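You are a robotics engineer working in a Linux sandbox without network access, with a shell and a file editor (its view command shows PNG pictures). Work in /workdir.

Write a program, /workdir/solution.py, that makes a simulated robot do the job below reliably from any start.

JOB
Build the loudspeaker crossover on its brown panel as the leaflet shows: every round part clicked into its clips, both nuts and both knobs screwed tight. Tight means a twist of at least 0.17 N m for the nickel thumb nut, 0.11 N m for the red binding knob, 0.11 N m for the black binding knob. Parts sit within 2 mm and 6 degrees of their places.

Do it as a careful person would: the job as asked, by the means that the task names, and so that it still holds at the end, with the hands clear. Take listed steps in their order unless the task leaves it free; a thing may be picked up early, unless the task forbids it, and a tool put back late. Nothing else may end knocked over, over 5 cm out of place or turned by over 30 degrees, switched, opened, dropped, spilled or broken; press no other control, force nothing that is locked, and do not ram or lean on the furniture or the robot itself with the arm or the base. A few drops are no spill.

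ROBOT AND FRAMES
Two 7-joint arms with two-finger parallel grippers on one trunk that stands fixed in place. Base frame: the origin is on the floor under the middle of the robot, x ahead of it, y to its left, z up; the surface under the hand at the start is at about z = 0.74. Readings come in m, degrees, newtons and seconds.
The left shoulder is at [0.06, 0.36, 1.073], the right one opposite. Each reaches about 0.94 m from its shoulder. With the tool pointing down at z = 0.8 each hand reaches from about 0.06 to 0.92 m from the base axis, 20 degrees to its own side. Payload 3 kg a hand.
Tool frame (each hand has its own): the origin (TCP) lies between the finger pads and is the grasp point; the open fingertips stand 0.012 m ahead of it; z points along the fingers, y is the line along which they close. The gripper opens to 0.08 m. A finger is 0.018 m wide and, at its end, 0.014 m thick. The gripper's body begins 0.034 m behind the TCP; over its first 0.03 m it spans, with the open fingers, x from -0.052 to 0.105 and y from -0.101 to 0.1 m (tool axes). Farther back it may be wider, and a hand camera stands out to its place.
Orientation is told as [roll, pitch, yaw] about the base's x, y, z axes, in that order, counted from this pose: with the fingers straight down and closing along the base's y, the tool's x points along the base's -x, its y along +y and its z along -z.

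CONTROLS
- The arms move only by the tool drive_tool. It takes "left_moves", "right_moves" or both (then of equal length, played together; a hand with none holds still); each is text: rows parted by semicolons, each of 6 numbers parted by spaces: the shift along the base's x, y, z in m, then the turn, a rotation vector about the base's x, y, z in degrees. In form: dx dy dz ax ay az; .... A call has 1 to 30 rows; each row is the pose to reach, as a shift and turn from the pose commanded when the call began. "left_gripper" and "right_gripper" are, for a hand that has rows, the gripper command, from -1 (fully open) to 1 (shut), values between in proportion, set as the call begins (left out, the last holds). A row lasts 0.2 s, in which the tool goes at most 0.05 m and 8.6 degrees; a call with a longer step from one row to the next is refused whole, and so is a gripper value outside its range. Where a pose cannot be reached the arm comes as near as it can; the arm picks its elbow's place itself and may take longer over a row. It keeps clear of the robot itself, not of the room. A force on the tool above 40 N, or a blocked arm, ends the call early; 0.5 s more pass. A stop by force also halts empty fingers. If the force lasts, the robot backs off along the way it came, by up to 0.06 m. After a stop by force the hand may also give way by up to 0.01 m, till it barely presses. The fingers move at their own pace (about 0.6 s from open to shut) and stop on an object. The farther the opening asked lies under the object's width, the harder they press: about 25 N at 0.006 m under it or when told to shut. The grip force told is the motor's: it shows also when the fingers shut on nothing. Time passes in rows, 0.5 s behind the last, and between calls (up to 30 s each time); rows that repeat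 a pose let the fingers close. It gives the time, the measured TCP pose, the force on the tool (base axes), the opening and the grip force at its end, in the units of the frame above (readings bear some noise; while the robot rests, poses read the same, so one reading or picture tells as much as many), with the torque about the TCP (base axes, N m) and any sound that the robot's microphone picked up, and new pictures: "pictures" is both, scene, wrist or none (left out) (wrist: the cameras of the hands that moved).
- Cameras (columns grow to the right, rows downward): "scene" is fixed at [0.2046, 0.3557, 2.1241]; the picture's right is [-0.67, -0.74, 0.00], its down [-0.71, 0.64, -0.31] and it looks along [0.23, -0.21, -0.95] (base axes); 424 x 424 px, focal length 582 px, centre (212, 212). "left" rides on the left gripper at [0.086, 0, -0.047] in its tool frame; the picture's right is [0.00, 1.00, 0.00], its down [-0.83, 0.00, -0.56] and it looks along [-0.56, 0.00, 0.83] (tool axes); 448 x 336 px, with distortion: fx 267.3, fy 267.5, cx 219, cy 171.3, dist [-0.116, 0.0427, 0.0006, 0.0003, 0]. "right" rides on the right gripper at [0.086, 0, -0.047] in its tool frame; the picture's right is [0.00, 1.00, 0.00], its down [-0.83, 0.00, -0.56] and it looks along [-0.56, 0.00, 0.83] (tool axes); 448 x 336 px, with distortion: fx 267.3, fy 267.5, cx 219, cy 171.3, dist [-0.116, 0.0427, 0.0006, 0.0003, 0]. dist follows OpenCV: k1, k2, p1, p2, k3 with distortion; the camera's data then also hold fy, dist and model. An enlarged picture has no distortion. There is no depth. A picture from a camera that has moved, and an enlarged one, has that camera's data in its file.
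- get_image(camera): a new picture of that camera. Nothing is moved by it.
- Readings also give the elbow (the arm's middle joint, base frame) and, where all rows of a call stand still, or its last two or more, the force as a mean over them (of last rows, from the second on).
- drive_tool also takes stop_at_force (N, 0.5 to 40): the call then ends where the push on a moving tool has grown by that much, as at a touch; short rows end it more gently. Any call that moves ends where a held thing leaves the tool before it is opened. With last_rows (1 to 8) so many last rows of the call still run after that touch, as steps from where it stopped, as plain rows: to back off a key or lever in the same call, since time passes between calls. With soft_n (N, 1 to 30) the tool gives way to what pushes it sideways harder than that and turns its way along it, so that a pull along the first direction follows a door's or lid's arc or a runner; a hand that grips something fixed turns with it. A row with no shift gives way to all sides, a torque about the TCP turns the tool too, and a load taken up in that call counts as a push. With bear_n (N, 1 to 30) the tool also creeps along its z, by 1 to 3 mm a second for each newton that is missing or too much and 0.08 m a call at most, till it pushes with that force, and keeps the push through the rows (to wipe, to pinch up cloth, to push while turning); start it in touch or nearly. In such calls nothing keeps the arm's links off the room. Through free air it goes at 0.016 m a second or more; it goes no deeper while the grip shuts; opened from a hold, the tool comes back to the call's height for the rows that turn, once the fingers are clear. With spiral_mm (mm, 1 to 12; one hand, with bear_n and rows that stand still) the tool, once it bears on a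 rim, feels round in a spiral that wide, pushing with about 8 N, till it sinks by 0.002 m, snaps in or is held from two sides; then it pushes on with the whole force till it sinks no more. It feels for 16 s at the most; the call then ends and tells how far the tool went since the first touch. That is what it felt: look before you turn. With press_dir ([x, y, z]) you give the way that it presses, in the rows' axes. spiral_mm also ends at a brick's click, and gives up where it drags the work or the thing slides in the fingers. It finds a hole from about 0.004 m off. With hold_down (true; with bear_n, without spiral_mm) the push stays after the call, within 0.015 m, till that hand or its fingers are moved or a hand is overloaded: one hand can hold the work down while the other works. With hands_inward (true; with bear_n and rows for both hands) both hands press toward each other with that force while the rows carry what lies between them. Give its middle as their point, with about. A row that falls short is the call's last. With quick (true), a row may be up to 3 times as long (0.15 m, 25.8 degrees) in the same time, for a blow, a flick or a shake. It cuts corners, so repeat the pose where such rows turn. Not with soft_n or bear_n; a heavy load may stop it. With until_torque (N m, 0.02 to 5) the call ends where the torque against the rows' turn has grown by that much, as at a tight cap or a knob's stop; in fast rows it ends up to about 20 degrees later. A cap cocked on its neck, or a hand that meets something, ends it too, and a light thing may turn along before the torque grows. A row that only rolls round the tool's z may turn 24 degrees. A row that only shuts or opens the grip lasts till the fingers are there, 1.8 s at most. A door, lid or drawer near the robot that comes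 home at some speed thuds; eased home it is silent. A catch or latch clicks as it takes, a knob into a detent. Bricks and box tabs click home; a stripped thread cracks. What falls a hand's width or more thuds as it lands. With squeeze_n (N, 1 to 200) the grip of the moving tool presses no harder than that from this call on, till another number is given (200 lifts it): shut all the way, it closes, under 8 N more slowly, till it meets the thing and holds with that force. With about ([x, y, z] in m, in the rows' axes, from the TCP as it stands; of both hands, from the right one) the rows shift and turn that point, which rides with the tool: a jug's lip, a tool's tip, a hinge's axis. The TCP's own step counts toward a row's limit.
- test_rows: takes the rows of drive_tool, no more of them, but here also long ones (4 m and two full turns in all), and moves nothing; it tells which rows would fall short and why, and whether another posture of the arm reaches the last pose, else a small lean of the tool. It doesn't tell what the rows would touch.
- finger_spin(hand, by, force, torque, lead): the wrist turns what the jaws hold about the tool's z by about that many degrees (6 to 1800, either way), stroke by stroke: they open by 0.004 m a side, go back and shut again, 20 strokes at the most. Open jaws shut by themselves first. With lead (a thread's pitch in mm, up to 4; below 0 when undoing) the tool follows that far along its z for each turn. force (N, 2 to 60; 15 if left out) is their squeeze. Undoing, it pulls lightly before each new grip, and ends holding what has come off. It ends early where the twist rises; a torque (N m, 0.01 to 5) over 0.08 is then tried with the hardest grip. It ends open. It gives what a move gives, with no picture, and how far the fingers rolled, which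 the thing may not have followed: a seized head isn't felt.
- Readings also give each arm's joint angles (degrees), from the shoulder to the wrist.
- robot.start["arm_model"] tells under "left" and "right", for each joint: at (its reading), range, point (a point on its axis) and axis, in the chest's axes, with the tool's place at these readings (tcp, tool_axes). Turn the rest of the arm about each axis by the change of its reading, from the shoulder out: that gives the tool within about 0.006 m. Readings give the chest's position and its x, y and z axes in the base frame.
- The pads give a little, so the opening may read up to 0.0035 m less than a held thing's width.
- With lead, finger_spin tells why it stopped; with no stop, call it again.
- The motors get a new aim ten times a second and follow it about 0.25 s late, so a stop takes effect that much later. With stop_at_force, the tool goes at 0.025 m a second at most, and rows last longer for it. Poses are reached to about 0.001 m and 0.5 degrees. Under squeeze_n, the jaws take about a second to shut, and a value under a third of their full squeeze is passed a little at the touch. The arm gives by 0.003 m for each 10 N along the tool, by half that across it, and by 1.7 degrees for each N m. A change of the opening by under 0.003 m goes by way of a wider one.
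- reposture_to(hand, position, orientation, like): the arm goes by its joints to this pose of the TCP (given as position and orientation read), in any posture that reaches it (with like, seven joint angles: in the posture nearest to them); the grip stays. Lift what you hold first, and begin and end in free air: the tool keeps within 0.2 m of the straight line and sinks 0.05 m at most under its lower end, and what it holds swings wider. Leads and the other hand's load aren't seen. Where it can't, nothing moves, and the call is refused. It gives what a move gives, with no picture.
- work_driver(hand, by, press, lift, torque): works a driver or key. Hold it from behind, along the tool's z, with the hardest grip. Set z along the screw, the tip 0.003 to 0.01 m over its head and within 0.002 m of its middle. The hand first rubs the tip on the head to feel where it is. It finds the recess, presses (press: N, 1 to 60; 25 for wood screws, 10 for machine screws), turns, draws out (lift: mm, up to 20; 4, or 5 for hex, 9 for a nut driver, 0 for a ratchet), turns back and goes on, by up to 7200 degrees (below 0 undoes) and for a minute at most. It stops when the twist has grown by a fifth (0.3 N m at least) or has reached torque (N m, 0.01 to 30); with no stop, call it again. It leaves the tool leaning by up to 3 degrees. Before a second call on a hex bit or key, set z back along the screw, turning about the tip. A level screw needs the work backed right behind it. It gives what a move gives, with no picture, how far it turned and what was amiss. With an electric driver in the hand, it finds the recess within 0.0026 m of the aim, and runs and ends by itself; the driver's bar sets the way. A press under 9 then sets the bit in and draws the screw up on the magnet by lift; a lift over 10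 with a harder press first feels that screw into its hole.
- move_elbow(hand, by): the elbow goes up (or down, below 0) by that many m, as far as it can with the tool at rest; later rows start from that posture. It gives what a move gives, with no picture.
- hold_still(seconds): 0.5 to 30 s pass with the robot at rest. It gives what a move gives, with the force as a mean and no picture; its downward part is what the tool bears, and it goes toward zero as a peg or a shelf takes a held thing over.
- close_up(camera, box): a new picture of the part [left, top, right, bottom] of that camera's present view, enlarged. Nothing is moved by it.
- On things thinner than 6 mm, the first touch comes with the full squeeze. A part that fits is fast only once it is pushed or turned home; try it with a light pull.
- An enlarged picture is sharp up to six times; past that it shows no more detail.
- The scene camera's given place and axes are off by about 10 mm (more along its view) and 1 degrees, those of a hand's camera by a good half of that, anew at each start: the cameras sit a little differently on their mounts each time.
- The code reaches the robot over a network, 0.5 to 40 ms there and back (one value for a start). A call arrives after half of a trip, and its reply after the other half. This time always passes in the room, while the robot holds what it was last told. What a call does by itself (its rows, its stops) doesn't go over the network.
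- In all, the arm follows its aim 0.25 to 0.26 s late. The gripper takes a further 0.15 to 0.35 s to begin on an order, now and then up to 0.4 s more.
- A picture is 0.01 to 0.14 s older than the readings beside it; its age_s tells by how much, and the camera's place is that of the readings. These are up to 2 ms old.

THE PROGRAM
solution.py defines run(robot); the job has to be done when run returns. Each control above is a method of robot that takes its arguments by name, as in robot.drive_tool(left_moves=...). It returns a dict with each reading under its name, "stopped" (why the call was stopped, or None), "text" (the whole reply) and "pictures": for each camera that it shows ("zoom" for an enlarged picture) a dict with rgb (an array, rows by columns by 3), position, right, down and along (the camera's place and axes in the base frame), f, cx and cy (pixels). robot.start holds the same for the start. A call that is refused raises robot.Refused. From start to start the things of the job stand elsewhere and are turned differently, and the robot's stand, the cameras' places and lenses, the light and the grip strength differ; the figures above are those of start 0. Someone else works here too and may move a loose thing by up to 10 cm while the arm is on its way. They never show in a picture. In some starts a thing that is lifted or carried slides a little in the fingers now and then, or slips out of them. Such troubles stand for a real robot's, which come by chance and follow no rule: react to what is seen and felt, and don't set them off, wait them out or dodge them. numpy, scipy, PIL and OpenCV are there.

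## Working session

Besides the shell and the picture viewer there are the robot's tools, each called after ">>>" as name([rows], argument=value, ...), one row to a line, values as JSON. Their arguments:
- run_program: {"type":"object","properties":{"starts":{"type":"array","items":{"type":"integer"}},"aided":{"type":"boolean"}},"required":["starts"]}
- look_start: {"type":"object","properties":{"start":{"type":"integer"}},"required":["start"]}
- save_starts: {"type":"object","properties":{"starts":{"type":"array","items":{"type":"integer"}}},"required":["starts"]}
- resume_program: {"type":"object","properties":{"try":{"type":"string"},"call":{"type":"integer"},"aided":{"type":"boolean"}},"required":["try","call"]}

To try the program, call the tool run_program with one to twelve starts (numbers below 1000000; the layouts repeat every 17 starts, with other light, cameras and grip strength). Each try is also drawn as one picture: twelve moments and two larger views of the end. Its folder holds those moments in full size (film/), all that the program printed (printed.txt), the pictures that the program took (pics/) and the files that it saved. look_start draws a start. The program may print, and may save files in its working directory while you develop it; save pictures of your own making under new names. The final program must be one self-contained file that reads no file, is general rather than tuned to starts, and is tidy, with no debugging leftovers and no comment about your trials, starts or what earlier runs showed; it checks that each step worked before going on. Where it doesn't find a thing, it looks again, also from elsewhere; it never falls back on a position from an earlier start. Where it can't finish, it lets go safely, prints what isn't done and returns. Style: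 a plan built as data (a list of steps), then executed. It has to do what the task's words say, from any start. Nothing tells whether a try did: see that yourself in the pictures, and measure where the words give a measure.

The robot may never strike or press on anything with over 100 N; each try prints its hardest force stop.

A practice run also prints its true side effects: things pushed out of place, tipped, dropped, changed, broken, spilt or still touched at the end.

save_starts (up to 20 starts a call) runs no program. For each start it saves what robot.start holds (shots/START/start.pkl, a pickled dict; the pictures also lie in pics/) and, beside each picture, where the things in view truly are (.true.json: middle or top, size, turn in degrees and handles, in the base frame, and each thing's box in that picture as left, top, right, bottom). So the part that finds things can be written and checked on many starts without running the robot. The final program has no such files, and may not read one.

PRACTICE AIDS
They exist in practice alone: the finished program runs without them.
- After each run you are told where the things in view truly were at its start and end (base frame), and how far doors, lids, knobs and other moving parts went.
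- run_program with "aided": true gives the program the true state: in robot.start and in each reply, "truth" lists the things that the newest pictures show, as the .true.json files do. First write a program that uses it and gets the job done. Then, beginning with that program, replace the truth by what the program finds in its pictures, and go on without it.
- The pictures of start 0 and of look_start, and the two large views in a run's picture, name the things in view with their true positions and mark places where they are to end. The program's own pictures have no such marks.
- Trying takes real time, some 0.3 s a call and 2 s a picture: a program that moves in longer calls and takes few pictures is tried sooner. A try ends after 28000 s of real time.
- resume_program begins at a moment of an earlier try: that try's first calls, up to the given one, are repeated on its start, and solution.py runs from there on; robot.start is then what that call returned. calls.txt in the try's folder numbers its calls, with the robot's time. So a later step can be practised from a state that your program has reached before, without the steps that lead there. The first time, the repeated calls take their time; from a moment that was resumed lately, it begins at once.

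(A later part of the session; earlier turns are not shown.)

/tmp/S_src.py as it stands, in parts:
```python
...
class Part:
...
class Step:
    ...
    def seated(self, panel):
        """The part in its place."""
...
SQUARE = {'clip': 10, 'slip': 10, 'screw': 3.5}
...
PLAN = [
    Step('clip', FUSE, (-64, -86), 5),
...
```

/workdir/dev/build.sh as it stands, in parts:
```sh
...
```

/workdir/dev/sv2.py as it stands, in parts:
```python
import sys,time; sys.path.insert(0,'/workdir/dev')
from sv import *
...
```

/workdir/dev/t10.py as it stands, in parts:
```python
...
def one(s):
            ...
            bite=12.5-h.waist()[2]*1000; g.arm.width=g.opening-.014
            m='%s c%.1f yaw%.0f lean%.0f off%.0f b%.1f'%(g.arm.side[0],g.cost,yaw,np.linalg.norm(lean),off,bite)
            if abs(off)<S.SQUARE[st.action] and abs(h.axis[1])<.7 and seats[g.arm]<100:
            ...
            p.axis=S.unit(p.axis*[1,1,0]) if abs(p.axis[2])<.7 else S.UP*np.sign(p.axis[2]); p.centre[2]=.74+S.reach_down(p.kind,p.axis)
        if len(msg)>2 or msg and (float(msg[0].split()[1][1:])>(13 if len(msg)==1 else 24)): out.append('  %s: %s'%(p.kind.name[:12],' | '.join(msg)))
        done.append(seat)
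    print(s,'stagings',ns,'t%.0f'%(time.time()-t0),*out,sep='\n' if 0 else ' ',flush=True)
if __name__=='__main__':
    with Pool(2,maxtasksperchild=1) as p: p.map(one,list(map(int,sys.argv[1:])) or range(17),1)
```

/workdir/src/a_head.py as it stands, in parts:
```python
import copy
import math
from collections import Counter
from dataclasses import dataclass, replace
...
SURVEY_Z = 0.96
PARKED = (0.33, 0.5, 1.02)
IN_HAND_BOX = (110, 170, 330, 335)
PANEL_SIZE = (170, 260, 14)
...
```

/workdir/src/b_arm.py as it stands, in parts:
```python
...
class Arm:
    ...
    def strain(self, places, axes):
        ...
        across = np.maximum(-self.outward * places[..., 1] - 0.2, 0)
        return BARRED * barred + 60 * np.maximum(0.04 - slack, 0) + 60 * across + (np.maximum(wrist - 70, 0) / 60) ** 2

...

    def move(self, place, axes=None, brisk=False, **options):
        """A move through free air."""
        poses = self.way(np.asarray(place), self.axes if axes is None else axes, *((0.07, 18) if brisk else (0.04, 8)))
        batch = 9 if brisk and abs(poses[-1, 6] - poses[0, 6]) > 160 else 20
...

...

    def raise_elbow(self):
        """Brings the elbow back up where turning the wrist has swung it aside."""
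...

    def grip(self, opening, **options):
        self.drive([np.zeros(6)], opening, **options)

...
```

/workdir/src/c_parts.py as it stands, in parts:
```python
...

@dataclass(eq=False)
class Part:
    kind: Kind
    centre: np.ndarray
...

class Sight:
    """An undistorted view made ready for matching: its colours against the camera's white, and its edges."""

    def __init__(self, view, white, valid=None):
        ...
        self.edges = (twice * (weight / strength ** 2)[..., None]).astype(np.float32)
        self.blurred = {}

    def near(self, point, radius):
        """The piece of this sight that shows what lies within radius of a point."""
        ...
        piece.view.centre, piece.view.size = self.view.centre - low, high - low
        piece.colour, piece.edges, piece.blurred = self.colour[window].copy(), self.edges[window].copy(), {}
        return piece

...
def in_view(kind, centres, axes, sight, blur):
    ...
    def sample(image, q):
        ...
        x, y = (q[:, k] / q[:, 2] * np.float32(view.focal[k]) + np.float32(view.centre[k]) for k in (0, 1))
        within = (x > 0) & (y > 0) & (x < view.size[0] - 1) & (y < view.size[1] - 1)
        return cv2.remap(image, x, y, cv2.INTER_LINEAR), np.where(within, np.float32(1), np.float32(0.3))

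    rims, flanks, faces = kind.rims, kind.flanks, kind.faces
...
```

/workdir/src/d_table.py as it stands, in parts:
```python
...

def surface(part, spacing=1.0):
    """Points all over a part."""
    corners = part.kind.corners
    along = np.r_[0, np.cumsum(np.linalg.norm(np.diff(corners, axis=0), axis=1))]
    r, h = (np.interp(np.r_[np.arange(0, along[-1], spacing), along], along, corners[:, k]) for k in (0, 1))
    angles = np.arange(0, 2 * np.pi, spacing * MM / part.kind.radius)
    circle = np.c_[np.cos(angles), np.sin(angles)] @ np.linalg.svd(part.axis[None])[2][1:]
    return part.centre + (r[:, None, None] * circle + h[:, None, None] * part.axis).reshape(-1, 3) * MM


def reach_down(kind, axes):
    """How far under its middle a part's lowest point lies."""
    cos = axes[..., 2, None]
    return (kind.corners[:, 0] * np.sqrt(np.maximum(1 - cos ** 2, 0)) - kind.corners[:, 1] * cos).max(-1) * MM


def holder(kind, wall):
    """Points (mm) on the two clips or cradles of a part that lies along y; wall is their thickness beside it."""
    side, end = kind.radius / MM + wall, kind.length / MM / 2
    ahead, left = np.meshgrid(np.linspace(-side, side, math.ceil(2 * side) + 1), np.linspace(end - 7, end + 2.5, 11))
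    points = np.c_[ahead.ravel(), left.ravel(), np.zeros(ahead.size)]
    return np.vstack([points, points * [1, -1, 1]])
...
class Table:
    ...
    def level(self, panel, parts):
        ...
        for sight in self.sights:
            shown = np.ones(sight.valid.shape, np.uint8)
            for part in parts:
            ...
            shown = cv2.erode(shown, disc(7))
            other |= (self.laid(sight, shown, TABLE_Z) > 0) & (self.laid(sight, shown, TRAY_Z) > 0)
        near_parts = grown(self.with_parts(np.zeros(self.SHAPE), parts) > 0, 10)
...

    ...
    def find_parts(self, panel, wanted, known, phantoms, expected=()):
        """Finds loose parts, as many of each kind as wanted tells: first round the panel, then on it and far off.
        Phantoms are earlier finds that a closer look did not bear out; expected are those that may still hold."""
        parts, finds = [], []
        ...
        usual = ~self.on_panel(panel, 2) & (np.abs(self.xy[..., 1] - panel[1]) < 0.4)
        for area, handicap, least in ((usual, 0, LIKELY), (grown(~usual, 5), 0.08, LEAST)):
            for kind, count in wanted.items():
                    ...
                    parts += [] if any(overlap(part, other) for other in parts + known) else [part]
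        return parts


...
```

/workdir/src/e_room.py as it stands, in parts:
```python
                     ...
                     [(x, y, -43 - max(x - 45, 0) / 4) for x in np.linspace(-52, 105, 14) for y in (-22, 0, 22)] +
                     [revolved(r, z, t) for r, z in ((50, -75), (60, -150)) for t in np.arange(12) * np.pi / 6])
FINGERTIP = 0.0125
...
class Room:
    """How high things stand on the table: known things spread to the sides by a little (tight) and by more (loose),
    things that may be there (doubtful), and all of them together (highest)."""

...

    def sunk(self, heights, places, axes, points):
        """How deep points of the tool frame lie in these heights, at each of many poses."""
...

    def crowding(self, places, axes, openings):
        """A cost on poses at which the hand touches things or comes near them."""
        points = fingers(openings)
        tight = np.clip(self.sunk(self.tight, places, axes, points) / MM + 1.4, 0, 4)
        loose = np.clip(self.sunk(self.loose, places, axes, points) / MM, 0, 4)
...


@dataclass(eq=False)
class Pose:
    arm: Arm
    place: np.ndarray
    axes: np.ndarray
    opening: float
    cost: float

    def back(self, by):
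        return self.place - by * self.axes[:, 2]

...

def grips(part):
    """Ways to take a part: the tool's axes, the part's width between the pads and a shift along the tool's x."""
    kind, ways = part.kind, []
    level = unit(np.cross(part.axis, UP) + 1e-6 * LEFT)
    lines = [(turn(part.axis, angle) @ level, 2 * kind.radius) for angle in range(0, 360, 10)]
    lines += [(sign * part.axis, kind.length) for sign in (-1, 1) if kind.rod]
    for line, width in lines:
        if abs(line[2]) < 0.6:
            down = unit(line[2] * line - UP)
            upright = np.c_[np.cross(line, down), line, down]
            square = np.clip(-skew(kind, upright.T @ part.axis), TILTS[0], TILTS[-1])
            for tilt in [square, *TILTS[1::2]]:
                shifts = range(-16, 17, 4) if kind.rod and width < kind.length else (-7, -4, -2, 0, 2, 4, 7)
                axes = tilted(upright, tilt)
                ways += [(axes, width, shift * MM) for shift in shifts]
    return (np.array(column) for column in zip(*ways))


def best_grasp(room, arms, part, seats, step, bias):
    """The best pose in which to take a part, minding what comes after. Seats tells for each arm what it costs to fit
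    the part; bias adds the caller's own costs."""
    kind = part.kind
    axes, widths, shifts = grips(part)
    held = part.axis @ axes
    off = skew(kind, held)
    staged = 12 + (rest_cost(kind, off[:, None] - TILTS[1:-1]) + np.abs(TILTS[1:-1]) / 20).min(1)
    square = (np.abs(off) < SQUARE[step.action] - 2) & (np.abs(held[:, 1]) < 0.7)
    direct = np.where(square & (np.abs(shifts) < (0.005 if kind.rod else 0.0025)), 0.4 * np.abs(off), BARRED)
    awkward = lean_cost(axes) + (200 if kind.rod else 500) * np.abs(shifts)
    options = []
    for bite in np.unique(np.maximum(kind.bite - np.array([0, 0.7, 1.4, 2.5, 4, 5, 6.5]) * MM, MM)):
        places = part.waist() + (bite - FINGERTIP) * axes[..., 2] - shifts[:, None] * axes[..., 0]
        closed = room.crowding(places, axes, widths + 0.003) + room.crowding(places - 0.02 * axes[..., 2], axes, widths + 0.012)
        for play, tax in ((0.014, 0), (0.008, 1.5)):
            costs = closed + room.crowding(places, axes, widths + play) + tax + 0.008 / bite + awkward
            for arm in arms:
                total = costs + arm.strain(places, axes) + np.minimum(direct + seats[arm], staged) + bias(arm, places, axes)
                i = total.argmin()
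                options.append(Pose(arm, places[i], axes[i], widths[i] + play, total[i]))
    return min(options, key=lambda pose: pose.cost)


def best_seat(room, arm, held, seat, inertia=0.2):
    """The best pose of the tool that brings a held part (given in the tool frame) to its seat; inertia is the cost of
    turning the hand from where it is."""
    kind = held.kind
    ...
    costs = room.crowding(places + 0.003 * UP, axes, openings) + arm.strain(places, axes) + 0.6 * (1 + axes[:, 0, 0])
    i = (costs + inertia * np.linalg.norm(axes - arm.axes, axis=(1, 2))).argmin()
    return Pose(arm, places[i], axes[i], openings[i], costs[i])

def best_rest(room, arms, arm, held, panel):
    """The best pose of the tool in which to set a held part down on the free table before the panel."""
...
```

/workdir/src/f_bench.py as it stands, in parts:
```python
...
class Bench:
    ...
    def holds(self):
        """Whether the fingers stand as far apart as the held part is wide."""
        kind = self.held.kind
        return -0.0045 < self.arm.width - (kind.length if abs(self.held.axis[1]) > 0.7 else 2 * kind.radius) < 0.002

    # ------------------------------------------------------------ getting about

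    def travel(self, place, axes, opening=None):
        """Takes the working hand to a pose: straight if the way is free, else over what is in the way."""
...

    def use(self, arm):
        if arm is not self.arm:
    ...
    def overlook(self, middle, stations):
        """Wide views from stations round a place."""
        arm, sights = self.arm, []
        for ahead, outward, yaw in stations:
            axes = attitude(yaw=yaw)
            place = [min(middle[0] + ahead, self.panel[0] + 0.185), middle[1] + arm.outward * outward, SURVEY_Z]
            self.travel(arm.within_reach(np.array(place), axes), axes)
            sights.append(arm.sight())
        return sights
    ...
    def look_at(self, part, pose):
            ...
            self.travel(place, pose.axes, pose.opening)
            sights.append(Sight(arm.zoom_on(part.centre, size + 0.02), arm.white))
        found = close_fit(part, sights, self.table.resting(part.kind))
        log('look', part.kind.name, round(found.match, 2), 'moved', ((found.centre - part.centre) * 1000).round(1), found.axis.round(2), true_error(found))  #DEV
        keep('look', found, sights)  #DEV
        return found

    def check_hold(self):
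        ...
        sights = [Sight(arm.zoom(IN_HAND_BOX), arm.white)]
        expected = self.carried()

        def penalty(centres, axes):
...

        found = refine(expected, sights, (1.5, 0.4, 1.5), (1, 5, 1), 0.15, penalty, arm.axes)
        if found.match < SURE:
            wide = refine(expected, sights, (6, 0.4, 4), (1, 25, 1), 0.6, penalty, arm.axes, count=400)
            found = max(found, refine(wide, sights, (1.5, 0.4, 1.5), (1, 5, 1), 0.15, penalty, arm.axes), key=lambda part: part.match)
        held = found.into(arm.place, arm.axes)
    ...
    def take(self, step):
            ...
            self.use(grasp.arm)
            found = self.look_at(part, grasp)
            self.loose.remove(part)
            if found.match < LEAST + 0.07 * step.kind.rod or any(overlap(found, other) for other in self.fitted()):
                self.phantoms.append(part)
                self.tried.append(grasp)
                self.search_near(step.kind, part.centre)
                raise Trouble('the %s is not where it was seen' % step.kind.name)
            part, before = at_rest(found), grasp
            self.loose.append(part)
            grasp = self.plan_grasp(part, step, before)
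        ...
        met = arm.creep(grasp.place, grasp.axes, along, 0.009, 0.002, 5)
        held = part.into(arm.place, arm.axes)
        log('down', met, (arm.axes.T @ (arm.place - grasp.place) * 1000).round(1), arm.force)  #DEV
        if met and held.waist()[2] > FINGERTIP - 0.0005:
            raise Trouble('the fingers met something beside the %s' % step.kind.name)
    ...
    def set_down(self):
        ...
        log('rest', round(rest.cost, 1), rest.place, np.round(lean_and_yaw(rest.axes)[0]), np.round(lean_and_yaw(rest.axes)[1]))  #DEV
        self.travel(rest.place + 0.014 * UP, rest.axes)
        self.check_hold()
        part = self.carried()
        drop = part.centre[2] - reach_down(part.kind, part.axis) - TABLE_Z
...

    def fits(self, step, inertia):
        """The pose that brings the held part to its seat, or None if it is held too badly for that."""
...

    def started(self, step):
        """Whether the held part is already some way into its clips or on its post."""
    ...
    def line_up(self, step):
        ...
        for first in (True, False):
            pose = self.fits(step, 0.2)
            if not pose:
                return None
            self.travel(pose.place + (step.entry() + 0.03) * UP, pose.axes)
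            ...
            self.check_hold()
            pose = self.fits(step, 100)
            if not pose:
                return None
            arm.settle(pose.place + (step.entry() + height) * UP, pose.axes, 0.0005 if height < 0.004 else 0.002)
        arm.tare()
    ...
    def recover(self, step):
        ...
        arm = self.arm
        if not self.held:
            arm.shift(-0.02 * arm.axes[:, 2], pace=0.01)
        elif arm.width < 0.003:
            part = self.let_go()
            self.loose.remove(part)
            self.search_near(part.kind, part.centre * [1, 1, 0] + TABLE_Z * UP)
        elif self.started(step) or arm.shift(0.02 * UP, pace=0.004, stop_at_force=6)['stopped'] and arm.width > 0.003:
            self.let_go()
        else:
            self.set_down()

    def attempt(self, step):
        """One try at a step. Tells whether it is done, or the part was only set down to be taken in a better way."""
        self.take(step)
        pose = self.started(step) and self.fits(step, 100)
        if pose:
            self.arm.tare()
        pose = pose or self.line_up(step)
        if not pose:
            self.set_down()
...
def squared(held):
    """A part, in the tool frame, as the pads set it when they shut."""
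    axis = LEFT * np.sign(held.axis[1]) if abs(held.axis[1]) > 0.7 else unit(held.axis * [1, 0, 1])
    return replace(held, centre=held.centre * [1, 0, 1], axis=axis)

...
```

View /workdir/v/a.png

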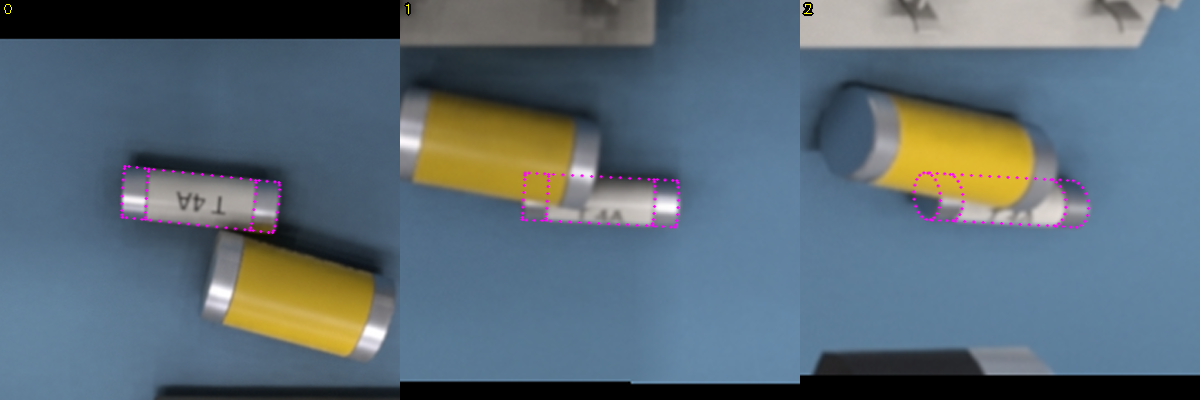

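```bash
cd /workdir; cp -r src /tmp/src_023; cat > /tmp/e1.py <<'E'
import sys; sys.path.insert(0,'/workdir/dev')
from edit import edit
edit('src/c_parts.py',[
("        self.blurred = {}\n\n    def near","        self.blurred, self.trust = {}, np.ones(strength.shape, np.float32)\n\n    def hide(self, parts):\n        \"\"\"From now on, what these parts cover in the picture counts for little.\"\"\"\n        self.trust = np.float32(1 - 0.9 * covered(self.view, parts))\n\n    def near"),
("        piece.colour, piece.edges, piece.blurred = self.colour[window].copy(), self.edges[window].copy(), {}\n",
 "        piece.colour, piece.edges, piece.trust = (image[window].copy() for image in (self.colour, self.edges, self.trust))\n        piece.blurred = {}\n"),
("""and a weight that is small for those outside it.\"\"\"""","""and a weight that is small for those not shown.\"\"\""""),
("""        within = (x > 0) & (y > 0) & (x < view.size[0] - 1) & (y < view.size[1] - 1)
        return cv2.remap(image, x, y, cv2.INTER_LINEAR), np.where(within, np.float32(1), np.float32(0.3))
""","""        return cv2.remap(image, x, y, cv2.INTER_LINEAR), cv2.remap(sight.trust, x, y, cv2.INTER_NEAREST, borderValue=0.3)
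"""),
("class Sight:",'''def surface(part, spacing=1.0):
    """Points all over a part."""
    corners = part.kind.corners
    along = np.r_[0, np.cumsum(np.linalg.norm(np.diff(corners, axis=0), axis=1))]
    r, h = (np.interp(np.r_[np.arange(0, along[-1], spacing), along], along, corners[:, k]) for k in (0, 1))
    angles = np.arange(0, 2 * np.pi, spacing * MM / part.kind.radius)
    circle = np.c_[np.cos(angles), np.sin(angles)] @ np.linalg.svd(part.axis[None])[2][1:]
    return part.centre + (r[:, None, None] * circle + h[:, None, None] * part.axis).reshape(-1, 3) * MM


def covered(view, parts):
    """The pixels of a view that show these parts."""
    mask = np.zeros(view.size[::-1], np.uint8)
    for part in parts:
        pixels = view.pixel(surface(part, 3.0))
        if view.shows(pixels).any() and np.abs(pixels).max() < 1e4:
            cv2.fillConvexPoly(mask, cv2.convexHull(np.int32(pixels.round())), 1)
    return mask


class Sight:'''),
])
edit('src/d_table.py',[
(("def surface(part","def reach_down"),""),
(("            shown = np.ones(sight.valid.shape, np.uint8)","            other |="),"            shown = np.uint8(~grown(covered(sight.view, parts), 7))\n"),
(("        for area, handicap, least in","        return parts\n"),'''        rounds = [([(usual, 0)], LIKELY), ([(usual, 0.03), (grown(~usual, 5), 0.08)], LEAST)]
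        for areas, least in rounds:
            for sight in self.sights:
                sight.hide(parts)
            for (area, handicap), (kind, count) in itertools.product(areas, wanted.items()):
                missing = count - sum(part.kind is kind for part in parts)
                for part in self.search(kind, free & area, missing) if missing > 0 else []:
                    refuted = sum(ghost.kind is kind and np.linalg.norm(ghost.centre - part.centre) < 0.008
                                  for ghost in phantoms)
                    finds.append(replace(part, match=part.match - handicap - 0.12 * refuted))
            for part in sorted(finds, key=lambda part: -part.match):
                if part.match > least and sum(other.kind is part.kind for other in parts) < wanted[part.kind]:
                    parts += [] if any(overlap(part, other) for other in parts + known) else [part]
            free &= self.with_parts(np.zeros(self.SHAPE), parts) == 0
'''),
("first round the panel, then on it and far off.\n","first those in plain sight round the panel,\n        then also those half hidden, on the panel and far off.\n"),
])
edit('src/a_head.py',[("import copy\n","import copy\nimport itertools\n"),
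("PARKED = (0.33, 0.5, 1.02)\n","PARKED, READY = (0.33, 0.5, 1.02), (0.55, 0.2, 0.96)\nPLAIN_POSTURE = [15, 10, 0, 130, 0, 40, 15]\n"),
])
edit('src/e_room.py',[
("""                     [revolved(r, z, t) for r, z in ((50, -75), (60, -150)) for t in np.arange(12) * np.pi / 6])""",
"""                     [(x, y, z) for x in (-24, 24) for y in np.linspace(-101, 101, 9) for z in (-62, -95)] +
                     [revolved(r, z, t) for r, z in ((50, -75), (60, -150), (60, -220)) for t in np.arange(12) * np.pi / 6])"""),
(('    """How high things stand on the table: known','    def sunk'),'''    """How high things stand on the table: known things as they are (exact), spread to the sides by a little (tight) and
    by more (loose), things that may be there (doubtful), and all of them together (highest)."""

    def __init__(self, table, heights):
        self.cells = table.cells
        self.exact, self.tight, self.loose = (cv2.dilate(np.float32(heights), disc(radius)) for radius in (0, 1, 3))
        self.doubtful = np.float32(table.doubt * (TABLE_Z + UNKNOWN_HEIGHT))
        sides = cv2.dilate(np.float32(table.slope), disc(9)) - 9 * table.STEP * LEAFLET_SLOPE
        self.highest = np.max([self.loose, cv2.dilate(self.doubtful, disc(3)), sides], 0)

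'''),
(('        points = fingers(openings)\n        tight','\n\n@dataclass'),'''        tips = places[:, None] + fingers(openings) @ axes.swapaxes(1, 2)
        at, z = self.cells(tips), tips[..., 2]
        exact = np.clip((self.exact[at] - z).max(1) / MM, 0, 10)
        tight, loose = np.clip((self.tight[at] - z) / MM + 1.4, 0, 4), np.clip((self.loose[at] - z) / MM, 0, 4)
        doubtful = self.doubtful[at] - z > 0.01
        body = np.maximum(self.sunk(self.highest, places, axes, BODY).max(1) / MM + 7, 0)
        return 2 * exact + 15 * tight.mean(1) + tight.max(1) + 1.5 * loose.mean(1) + 12 * doubtful.mean(1) + body ** 2 / 2
'''),
("class Pose:\n    arm","class Pose:\n    \"\"\"A pose for a hand; spare is how far short of it the fingers would still find a hold.\"\"\"\n    arm"),
("    cost: float\n","    cost: float\n    spare: float = 0.0\n"),
(("def grips(part):","def best_seat"),'''def grips(part):
    """Ways to take a part: the tool's axes, the part's width between the pads, a shift along the tool's x, and how far
    before the middle of the part's waist the pads find their first hold."""
    kind, ways = part.kind, []
    level = unit(np.cross(part.axis, UP) + 1e-6 * LEFT)
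    across = range(-16, 17, 4) if kind.rod else (-7, -4, -2, 0, 2, 4, 7)
    lines = [(turn(part.axis, angle) @ level, 2 * kind.radius, across) for angle in range(0, 360, 10)]
    for sign, angle in itertools.product((-1, 1), np.radians([0, -10, 10, -20, 20, -30, 30]) if kind.rod else []):
        cos, sin = math.cos(angle), math.sin(angle)
        corner = abs(kind.length / 2 * abs(sin) - kind.radius * cos) / MM if angle else -3
        lines.append((sign * (cos * part.axis + sin * level), kind.length * cos + 2 * kind.radius * abs(sin),
                      [shift for shift in (-10, -7, -4, -2, 0, 2, 4, 7, 10) if abs(shift) + corner < 7.5]))
    for line, width, shifts in lines:
        if abs(line[2]) < 0.6:
            down = unit(line[2] * line - UP)
            upright = np.c_[np.cross(line, down), line, down]
            for tilt in [np.clip(-skew(kind, upright.T @ part.axis), TILTS[0], TILTS[-1]), *TILTS[1::2]]:
                axes = tilted(upright, tilt)
                for shift in np.array(shifts) * MM:
                    if abs(line @ part.axis) > 0.999:
                        lead = math.sqrt(kind.radius ** 2 - max(abs(shift) - 0.006, 0) ** 2)
                    else:
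                        lead = np.ptp(kind.waist[:, 1]) / 2 * MM * (abs(axes[:, 2] @ part.axis) > 0.95)
                    ways.append((axes, width, shift, max(lead - 0.003, 0)))
    return (np.array(column) for column in zip(*ways))


def best_grasp(room, arms, part, seats, step, bias):
    """The best pose in which to take a part, minding what comes after. Seats tells for each arm what it costs to fit
    the part; bias adds the caller's own costs."""
    kind = part.kind
    axes, widths, shifts, leads = grips(part)
    held = part.axis @ axes
    off = skew(kind, held)
    staged = 12 + (rest_cost(kind, off[:, None] - TILTS[1:-1]) + np.abs(TILTS[1:-1]) / 20).min(1)
    square = (np.abs(off) < SQUARE[step.action] - 2) & (np.abs(held[:, 1]) < 0.7)
    direct = np.where(square & (np.abs(shifts) < (0.005 if kind.rod else 0.0025)), 0.4 * np.abs(off), BARRED)
    awkward = lean_cost(axes) + (200 if kind.rod else 500) * np.abs(shifts) + 4 * (widths > kind.length + 1e-6) * kind.rod
    options = []
    for bite in np.unique([*np.maximum(kind.bite - np.array([0, 0.7, 1.4, 2.5, 4, 5, 6.5]) * MM, MM), -MM, -4 * MM]):
        fit = np.flatnonzero(bite + leads > 0.0009)
        if not len(fit):
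            continue
        turns, spare = axes[fit], bite + leads[fit] - 0.0005
        places = part.waist() + (bite - FINGERTIP) * turns[..., 2] - shifts[fit, None] * turns[..., 0]
        closed = room.crowding(places, turns, widths[fit] + 0.003) + awkward[fit]
        closed += room.crowding(places - 0.02 * turns[..., 2], turns, widths[fit] + 0.012)
        closed += 0.008 / bite if bite > 0 else 8 + 0.004 / spare
        for play, tax in ((0.014, 0), (0.008, 1.5)):
            costs = closed + room.crowding(places, turns, widths[fit] + play) + tax
            for arm in arms:
                total = costs + arm.strain(places, turns) + np.minimum(direct + seats[arm], staged)[fit]
                total += bias(arm, places, turns)
                i = total.argmin()
                options.append(Pose(arm, places[i], turns[i], widths[fit][i] + play, total[i], spare[i]))
    return min(options, key=lambda pose: pose.cost)


'''),
("def best_seat(room, arm, held, seat, inertia=0.2):\n    \"\"\"The best pose of the tool that brings a held part (given in the tool frame) to its seat; inertia is the cost of\n    turning the hand from where it is.\"\"\"",
 "def best_seat(room, arm, held, seat):\n    \"\"\"The best pose of the tool that brings a held part (given in the tool frame) to its seat.\"\"\""),
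("(costs + inertia * np.linalg","(costs + 0.2 * np.linalg"),
("def best_rest(",'''def next_seat(arm, held, seat):
    """The pose of the tool that brings a held part to its seat with the least turn of the hand."""
    yaw = lean_and_yaw(arm.axes)[1]
    yaw += wrap(2 * (math.degrees(math.atan2(seat.axis[1], seat.axis[0])) - yaw)) / 2 * held.kind.rod
    axes = tilted(attitude(yaw=yaw), skew(held.kind, held.axis))
    return Pose(arm, seat.centre - axes @ held.centre, axes, 2 * held.kind.radius + 0.006, 0.0)


def best_rest('''),
])
edit('src/b_arm.py' if 'def raise_elbow' in open('src/b_arm.py').read() else 'src/a_head.py',[
("        return BARRED * barred + 60 * np.maximum(0.04 - slack, 0) + 60 * across + (np.maximum(wrist - 70, 0) / 60) ** 2",
 "        cramped = np.maximum(0.04 - slack, 0) + np.maximum(0.45 - distance, 0) / 3\n        return BARRED * barred + 60 * (cramped + across) + (np.maximum(wrist - 70, 0) / 60) ** 2"),
("    def move(self, place, axes=None, brisk=False, **options):\n        \"\"\"A move through free air.\"\"\"\n        poses = self.way(np.asarray(place), self.axes if axes is None else axes, *((0.07, 18) if brisk else (0.04, 8)))",
 "    def move(self, place, axes=None, brisk=False, **options):\n        \"\"\"A move through free air.\"\"\"\n        poses = self.way(np.asarray(place), self.axes if axes is None else axes, *((0.07, 18) if brisk else (0.03, 8)))"),
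("    def grip(self, opening, **options):",'''    def unwind(self):
        """Goes by the joints from a high place to the ready pose, in the arm's plain posture."""
        self.read(self.call('reposture_to', hand=self.side, position=list(READY * np.array([1, self.outward, 1])),
                            orientation=[0, 0, 0], like=PLAIN_POSTURE))
        self.still = False

    def grip(self, opening, **options):'''),
])
edit('src/f_bench.py',[
(("        kind = self.held.kind\n        return -0.0045","    # ------------------------------------------------------------ getting"),'''        kind, end_on = self.held.kind, abs(self.held.axis[1]) > 0.7
        least, most = (kind.length, math.hypot(kind.length, 2 * kind.radius)) if end_on else (2 * kind.radius,) * 2
        return least - 0.0045 < self.arm.width < most + 0.002

'''),
(("    def travel(self","    def use("),'''    def cross(self, place, axes, opening=None):
        """Takes the working hand to a pose: straight if the way is free, else over what is in the way. Where it comes
        down near things, it goes slowly and stops at a touch."""
        arm, top, guard = self.arm, -np.inf, {}
        far = np.linalg.norm(np.r_[place - arm.place, turn_between(arm.axes, axes) * MM]) > 0.08
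        brisk = far and self.held is None
        if self.table:
            room, poses = self.room(), arm.way(place, axes, 0.004, 3)
            points = np.vstack([BODY, fingers(arm.width), fingers(opening or arm.width)] +
                               ([surface(self.held, 4.0)] if self.held else []))
            lack = room.sunk(room.highest, poses[:, :3], np.array([leaning(pose) for pose in poses]), points).max(1)
            guard = {'stop_at_force': 8} if lack[-1] > -0.025 else {}
            lack += 0.025 if brisk else 0.015 if far else 0.008
            top = (poses[:, 2] + lack).max() if lack.max() > 0 else top
        if top > arm.place[2]:
            arm.move(np.r_[arm.place[:2], top])
        arm.move(np.r_[place[:2], max(top, place[2])], axes, brisk, opening=opening, **({} if far else guard))
        if top > place[2]:
            arm.move(place, axes, **guard)

    def travel(self, place, axes, opening=None):
        """As cross, and sees to it that the arm comes down to its work with its elbow up and its shoulder unwound."""
        arm, low = self.arm, place[2] < SURVEY_Z - 0.05
        for _ in range(2):
            if low and (abs(arm.joints[2]) > 90 or arm.joints[1] < 0 and arm.place[2] > SURVEY_Z - 0.05):
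                self.unwind()
            self.cross(place, axes, opening)
            if not low or abs(arm.joints[2]) < 90:
                break
        if low and abs(arm.joints[2]) > 45:
            arm.raise_elbow()

    def unwind(self):
        arm = self.arm
        high = np.array([min(arm.place[0], READY[0]), arm.place[1], max(arm.place[2], READY[2])])
        if np.linalg.norm(high - arm.place) > 0.01:
            self.cross(high, arm.axes)
        before = arm.joints  #DEV
        arm.unwind()
        log('unwind', before, arm.joints, arm.place)  #DEV

    def park(self):
        self.cross(PARKED * np.array([1, self.arm.outward, 1]), TOOL_DOWN)

'''),
("        arm, sights = self.arm, []\n        for ahead, outward, yaw in stations:\n            axes = attitude(yaw=yaw)\n",
 "        arm, sights = self.arm, []\n        for ahead, outward, yaw in stations:\n            if np.abs(arm.joints[[0, 2]]).max() > 120:\n                self.unwind()\n            axes = attitude(yaw=yaw)\n"),
("            sights.append(Sight(arm.zoom_on(part.centre, size + 0.02), arm.white))\n",
 """            sights.append(Sight(arm.zoom_on(part.centre, size + 0.02), arm.white))
            eye = sights[-1].view.place
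            sights[-1].hide([other for other in self.loose + self.fitted() if not overlap(part, other) and
                             np.linalg.norm(other.centre - eye) < np.linalg.norm(part.centre - eye) - 0.005])
"""),
("        expected = self.carried()\n","        expected, tilt = self.carried(), np.array((0.6, 0.2, 1) if abs(self.held.axis[1]) > 0.7 else (0.2, 1, 0.2))\n"),
("found = refine(expected, sights, (1.5, 0.4, 1.5), (1, 5, 1), 0.15","found = refine(expected, sights, (1.5, 0.4, 1.5), 5 * tilt, 0.15"),
("(6, 0.4, 4), (1, 25, 1), 0.6","(6, 0.4, 4), np.maximum(25 * tilt ** 2, 1), 0.6"),
("refine(wide, sights, (1.5, 0.4, 1.5), (1, 5, 1), 0.15","refine(wide, sights, (1.5, 0.4, 1.5), 5 * tilt, 0.15"),
("""            found = self.look_at(part, grasp)
            self.loose.remove(part)
""","""            self.tried.append(grasp)
            found = self.look_at(part, grasp)
            self.loose.remove(part)
"""),
("                self.phantoms.append(part)\n                self.tried.append(grasp)\n","                self.phantoms.append(part)\n"),
("            part, before = at_rest(found), grasp\n","            part, before = at_rest(found), self.tried.pop()\n"),
("        held = part.into(arm.place, arm.axes)\n        log('down'","        log('down'"),
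("        if met and held.waist()[2] > FINGERTIP - 0.0005:","        if met and (grasp.place - arm.place) @ along > grasp.spare:"),
("        self.travel(rest.place + 0.014 * UP, rest.axes)\n        self.check_hold()\n",
 "        self.travel(rest.place + (0.014 if self.holds() else 0.03) * UP, rest.axes)\n        if self.holds():\n            self.check_hold()\n"),
(("    def fits(self","    def started("),'''    def held_well(self, step):
        """Whether the part lies in the fingers so that it can be fitted."""
        kind, (aside, _, _), axis = self.held.kind, self.held.centre, self.held.axis
        return abs(skew(kind, axis)) < SQUARE[step.action] and abs(axis[1]) < 0.7 and abs(aside) < (0.007 if kind.rod else 0.003)

'''),
("""            pose = self.fits(step, 0.2)
            if not pose:
""","""            pose = best_seat(self.room(), arm, self.held, step.seated(self.panel))
            if pose.cost > 25 or not self.held_well(step):
"""),
("""            pose = self.fits(step, 100)
            if not pose:
                return None
""","""            if not self.held_well(step):
                return None
            pose = next_seat(arm, self.held, step.seated(self.panel))
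"""),
("        pose = self.started(step) and self.fits(step, 100)\n        if pose:\n            self.arm.tare()\n        pose = pose or self.line_up(step)\n",
 "        if self.started(step) and self.held_well(step):\n            pose = next_seat(self.arm, self.held, step.seated(self.panel))\n            self.arm.tare()\n        else:\n            pose = self.line_up(step)\n"),
(("        if not self.held:\n            arm.shift(-0.02","    def attempt"),'''        if not self.held:
            arm.shift(-0.02 * arm.axes[:, 2], pace=0.01)
            return
        caught = self.started(step) or arm.shift(0.02 * UP, pace=0.004, stop_at_force=6)['stopped']
        arm.grip(0)
        if arm.width < 0.003:
            part, self.held = self.carried(), None
            self.search_near(part.kind, part.centre * [1, 1, 0] + TABLE_Z * UP)
        elif caught:
            self.let_go()
        else:
            self.set_down()

'''),
("    axis = LEFT * np.sign(held.axis[1]) if abs(held.axis[1]) > 0.7 else unit(held.axis * [1, 0, 1])\n","    axis = held.axis if abs(held.axis[1]) > 0.7 else unit(held.axis * [1, 0, 1])\n"),
])
E
python3 /tmp/e1.py && dev/build.sh; cat dev/sv2.py
```

```text
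2035 solution.py
import sys,time; sys.path.insert(0,'/workdir/dev')
from sv import *
from multiprocessing import Pool
WANT=S.Counter(st.kind for st in S.PLAN)
def one(s):
    items=[]
    P,sights,truth=load(s); t0=time.time(); T=S.Table(P,sights); t00=time.time()
    log=[]; old=T.search
    def search(kind,allowed,count):
        r=old(kind,allowed,count); log.extend(r); return r
    T.search=search
    parts=T.find_parts(P,WANT,[],[]); t1=time.time(); T.level(P,parts); t2=time.time()
    def err(p): return min([np.linalg.norm(p.centre-t['centre'])*1000 for t in truth if t['name']==p.kind.name],default=-1)
    bad=[p for p in parts if err(p)>2.5 or p.match<.62]
    fa=sorted([p for p in log if err(p)>25 and not any(np.linalg.norm(p.centre-q.centre)<.02 for q in parts)],key=lambda p:-p.match)[:2]
    f=lambda p:'%s %.2f e%.1f'%(p.kind.name[:11],p.match,err(p))
    print(s,len(parts),'t%.0f %.0f %.0f'%(t00-t0,t1-t00,t2-t1),[k.name for k in WANT if sum(p.kind is k for p in parts)<WANT[k]],'BAD',[f(p) for p in bad],'FALSE',[f(p) for p in fa],flush=True)
    for p in bad+[q for q in fa[:1] if q.match>.55]:
        for sg in T.sights_on(p.centre)[:2]:
            full=[g for g in sights if g.view.place is sg.view.place][0]
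            items.append(('%d %s %s'%(s,f(p),np.ravel(S.in_view(p.kind,p.centre[None],p.axis[None],sg,.75)).round(1)),crop(full.view,[p],230)))
    pickle.dump([(p.kind.name,p.centre,p.axis,p.match) for p in parts],open('/tmp/parts%d.pkl'%s,'wb'))
    return items,(s,mapimg(T,parts))
if __name__=='__main__':
    with Pool(2,maxtasksperchild=1) as p: R=p.map(one,list(map(int,sys.argv[1:])) or range(17),1)
    items=sum([r[0] for r in R],[])
    if items: sheet(items[:48],'v/a.png',cols=8,size=(230,230))
    sheet([r[1] for r in R][:12],'v/b.png',cols=3,size=(620,400))
```

```bash
cd /workdir; python3 - <<'E'
s=open('dev/t10.py').read()
s=s.replace("m='%s c%.1f yaw%.0f lean%.0f off%.0f b%.1f'%(g.arm.side[0],g.cost,yaw,np.linalg.norm(lean),off,bite)",
"ex=room.sunk(room.exact,g.place[None],g.axes[None],S.fingers(g.opening)).max()*1000; bd=room.sunk(room.highest,g.place[None],g.axes[None],S.BODY).max()*1000\n            m='%s c%.0f lean%.0f %s b%.0f x%.0f ex%.0f bd%.0f'%(g.arm.side[0],g.cost,np.linalg.norm(lean),'end%.0f'%np.degrees(np.arccos(min(1,abs(h.axis[1])))) if abs(h.axis[1])>.7 else 'off%.0f'%off,bite,h.centre[0]*1000,ex,bd)")
s=s.replace("(13 if len(msg)==1 else 24)","(13 if len(msg)==1 else 22)").replace("sep='\\n' if 0 else ' '","sep='\\n'")
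open('dev/t10.py','w').write(s)
E
OMP_NUM_THREADS=1 timeout 570 python3 dev/t10.py 4 7 14 0 1 2 2>&1 | cut -c1-220
```

```text
multiprocessing.pool.RemoteTraceback: 
"""
Traceback (most recent call last):
  File "/workdir/dev/t10.py", line 6, in one
    arms=[S.Arm(Rb,'left'),S.Arm(Rb,'right')]
          ~~~~~^^^^^^^^^^^
TypeError: Arm.__init__() missing 1 required positional argument: 'sounds'
"""

The above exception was the direct cause of the following exception:

Traceback (most recent call last):
  File "/workdir/dev/t10.py", line 31, in <module>
    with Pool(2,maxtasksperchild=1) as p: p.map(one,list(map(int,sys.argv[1:])) or range(17),1)
                                          ~~~~~^^^^^^^^^^^^^^^^^^^^^^^^^^^^^^^^^^^^^^^^^^^^^^^^
TypeError: Arm.__init__() missing 1 required positional argument: 'sounds'
```

```bash
cd /workdir; sed -i "s/S.Arm(Rb,'left'),S.Arm(Rb,'right')/S.Arm(Rb,'left',[]),S.Arm(Rb,'right',[])/" dev/t10.py; OMP_NUM_THREADS=1 timeout 570 python3 dev/t10.py 4 7 14 0 1 2 2>&1 | cut -c1-220
```

```text
7
stagings
1
t12
  green power : l c16 lean0 off0 b4 x12 ex-2 bd-24 seat0.6
4
stagings
1
t12
0
stagings
2
t12
  white speake: l c32 lean20 off-20 b6 x16 ex-0 bd-22 >rest c2.0 tilt90 | l c3 lean0 off0 b4 x0 ex-2 bd-37 seat0.7
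  black post c: r c19 lean0 off0 b2 x-4 ex-2 bd-11 seat0.0
14
stagings
3
t13
2
stagings
2
t12
  green power : l c17 lean10 off0 b7 x-16 ex-2 bd-19 seat1.0
  red binding : r c38 lean10 off-96 b3 x-1 ex-1 bd-16 >rest c19.7 tilt91 | l c25 lean20 off70 b4 x1 ex-2 bd-17 >rest c14.6 tilt20 | r c2 lean0 off0 b4 x0 ex-3 bd-35 seat0.0
1
stagings
3
t13
```

```bash
cd /workdir; sed -i "s/(13 if len(msg)==1 else 22))/(13 if len(msg)==1 else 18))/; s/print(s,'stagings',ns,'t%.0f'%(time.time()-t0),\*out/print('%d stagings %d t%.0f'%(s,ns,time.time()-t0),*out/" dev/t10.py; OMP_NUM_THREADS=1 timeout 570 python3 dev/t10.py 2>&1 | sed 's/ | [lr] c[0-3] lean0.*//' | cut -c1-200
```

```text
0 stagings 2 t13
  white speake: l c32 lean20 off-20 b6 x16 ex-0 bd-22 >rest c2.0 tilt90
  black post c: r c19 lean0 off0 b2 x-4 ex-2 bd-11 seat0.0
1 stagings 3 t14
2 stagings 2 t11
  green power : l c17 lean10 off0 b7 x-16 ex-2 bd-19 seat1.0
  red binding : r c38 lean10 off-96 b3 x-1 ex-1 bd-16 >rest c19.7 tilt91 | l c25 lean20 off70 b4 x1 ex-2 bd-17 >rest c14.6 tilt20
3 stagings 2 t12
4 stagings 1 t11
  green power : l c19 lean10 end20 b4 x4 ex-1 bd-14 >rest c1.7 tilt93
5 stagings 2 t12
  green power : l c16 lean0 off0 b4 x4 ex-2 bd-25 seat0.6
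  blue film ca: l c20 lean10 end0 b4 x-10 ex-3 bd-24 >rest c1.6 tilt90
  red binding : r c18 lean0 off0 b4 x-7 ex-4 bd-14 seat0.0
6 stagings 0 t10
7 stagings 1 t10
  green power : l c16 lean0 off0 b4 x12 ex-2 bd-24 seat0.6
8 stagings 1 t10
9 stagings 3 t11
  red tweeter : l c20 lean10 end30 b6 x-0 ex-3 bd-23 >rest c1.6 tilt85
10 stagings 1 t10
  white speake: l c25 lean31 off30 b3 x-16 ex-1 bd-9 >rest c2.5 tilt90
11 stagings 5 t13
  large air co: r c20 lean0 off0 b-1 x0 ex-2 bd-24 >rest c1.6 tilt0
12 stagings 5 t13
  white speake: l c56 lean10 end0 b-1 x-10 ex1 bd-10 >rest c1.6 tilt90
  nickel thumb: r c57 lean10 off170 b3 x6 ex-1 bd-10 >rest c49.7 tilt125 | r c24 lean31 off60 b3 x1 ex-1 bd-16 >rest c8.3 tilt15
13 stagings 3 t13
14 stagings 3 t13
  white speake: l c19 lean10 end0 b8 x-10 ex-11 bd-20 >rest c2.1 tilt90
  red post col: r c20 lean10 off-10 b2 x4 ex-1 bd-15 >rest c1.7 tilt0
15 stagings 1 t11
16 stagings 5 t13
  red post col: r c25 lean0 off45 b2 x-7 ex-6 bd-24 >rest c3.7 tilt0
```

```bash
cd /workdir; cat > dev/t27.py <<'E'
import sys; sys.path.insert(0,'/workdir/dev')
from t24 import *
ims=[]
for a in sys.argv[1:]:
    s,name=a.split(':'); s=int(s)
    P,sights,truth=load(s); parts=[S.Part(KIND[n],c,a,m) for n,c,a,m in pickle.load(open('/tmp/parts%d.pkl'%s,'rb'))]
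    T=S.Table(P,sights); T.level(P,parts); p=[p for p in parts if p.kind.name.startswith(name)][0]; print(P,p.centre,p.axis,p.match)
    im=picture(T,P,parts,*p.centre[:2],.12,3); ims.append(im[:360,np.r_[0:360,720:1080]])
cv2.imwrite('/workdir/v/a.png',np.hstack(ims)[...,::-1])
E
OMP_NUM_THREADS=1 timeout 200 python3 dev/t27.py 12:white 0:white
```

```text
[ 0.6111  0.1406  0.754  -0.0005] [0.8432 0.2169 0.7529] [-0.0961 -0.9952  0.0187] 0.5618879842758179
[0.5593 0.0402 0.754  0.0016] [0.5451 0.2958 0.7587] [ 0.3734 -0.9277  0.0011] 0.7875704765319824
```

View /workdir/v/a.png

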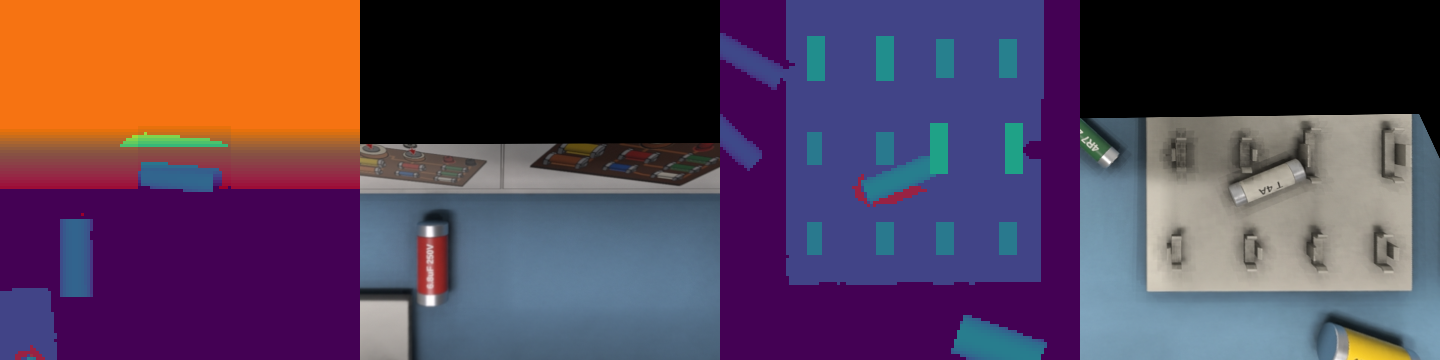

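```bash
cd /workdir; (OMP_NUM_THREADS=1 timeout 1500 python3 dev/sv2.py > /tmp/sv2.txt 2>&1 &); cat > dev/sub.py <<'E'
_co = Bench.carry_out
Bench.carry_out = lambda b, step: _co(b, step) if PLAN.index(step) in ONLY else None
ONLY = (0, 1, 2)
LIMIT = 700
E
dev/build.sh dev/sub.py
```

```text
2039 solution.py
```

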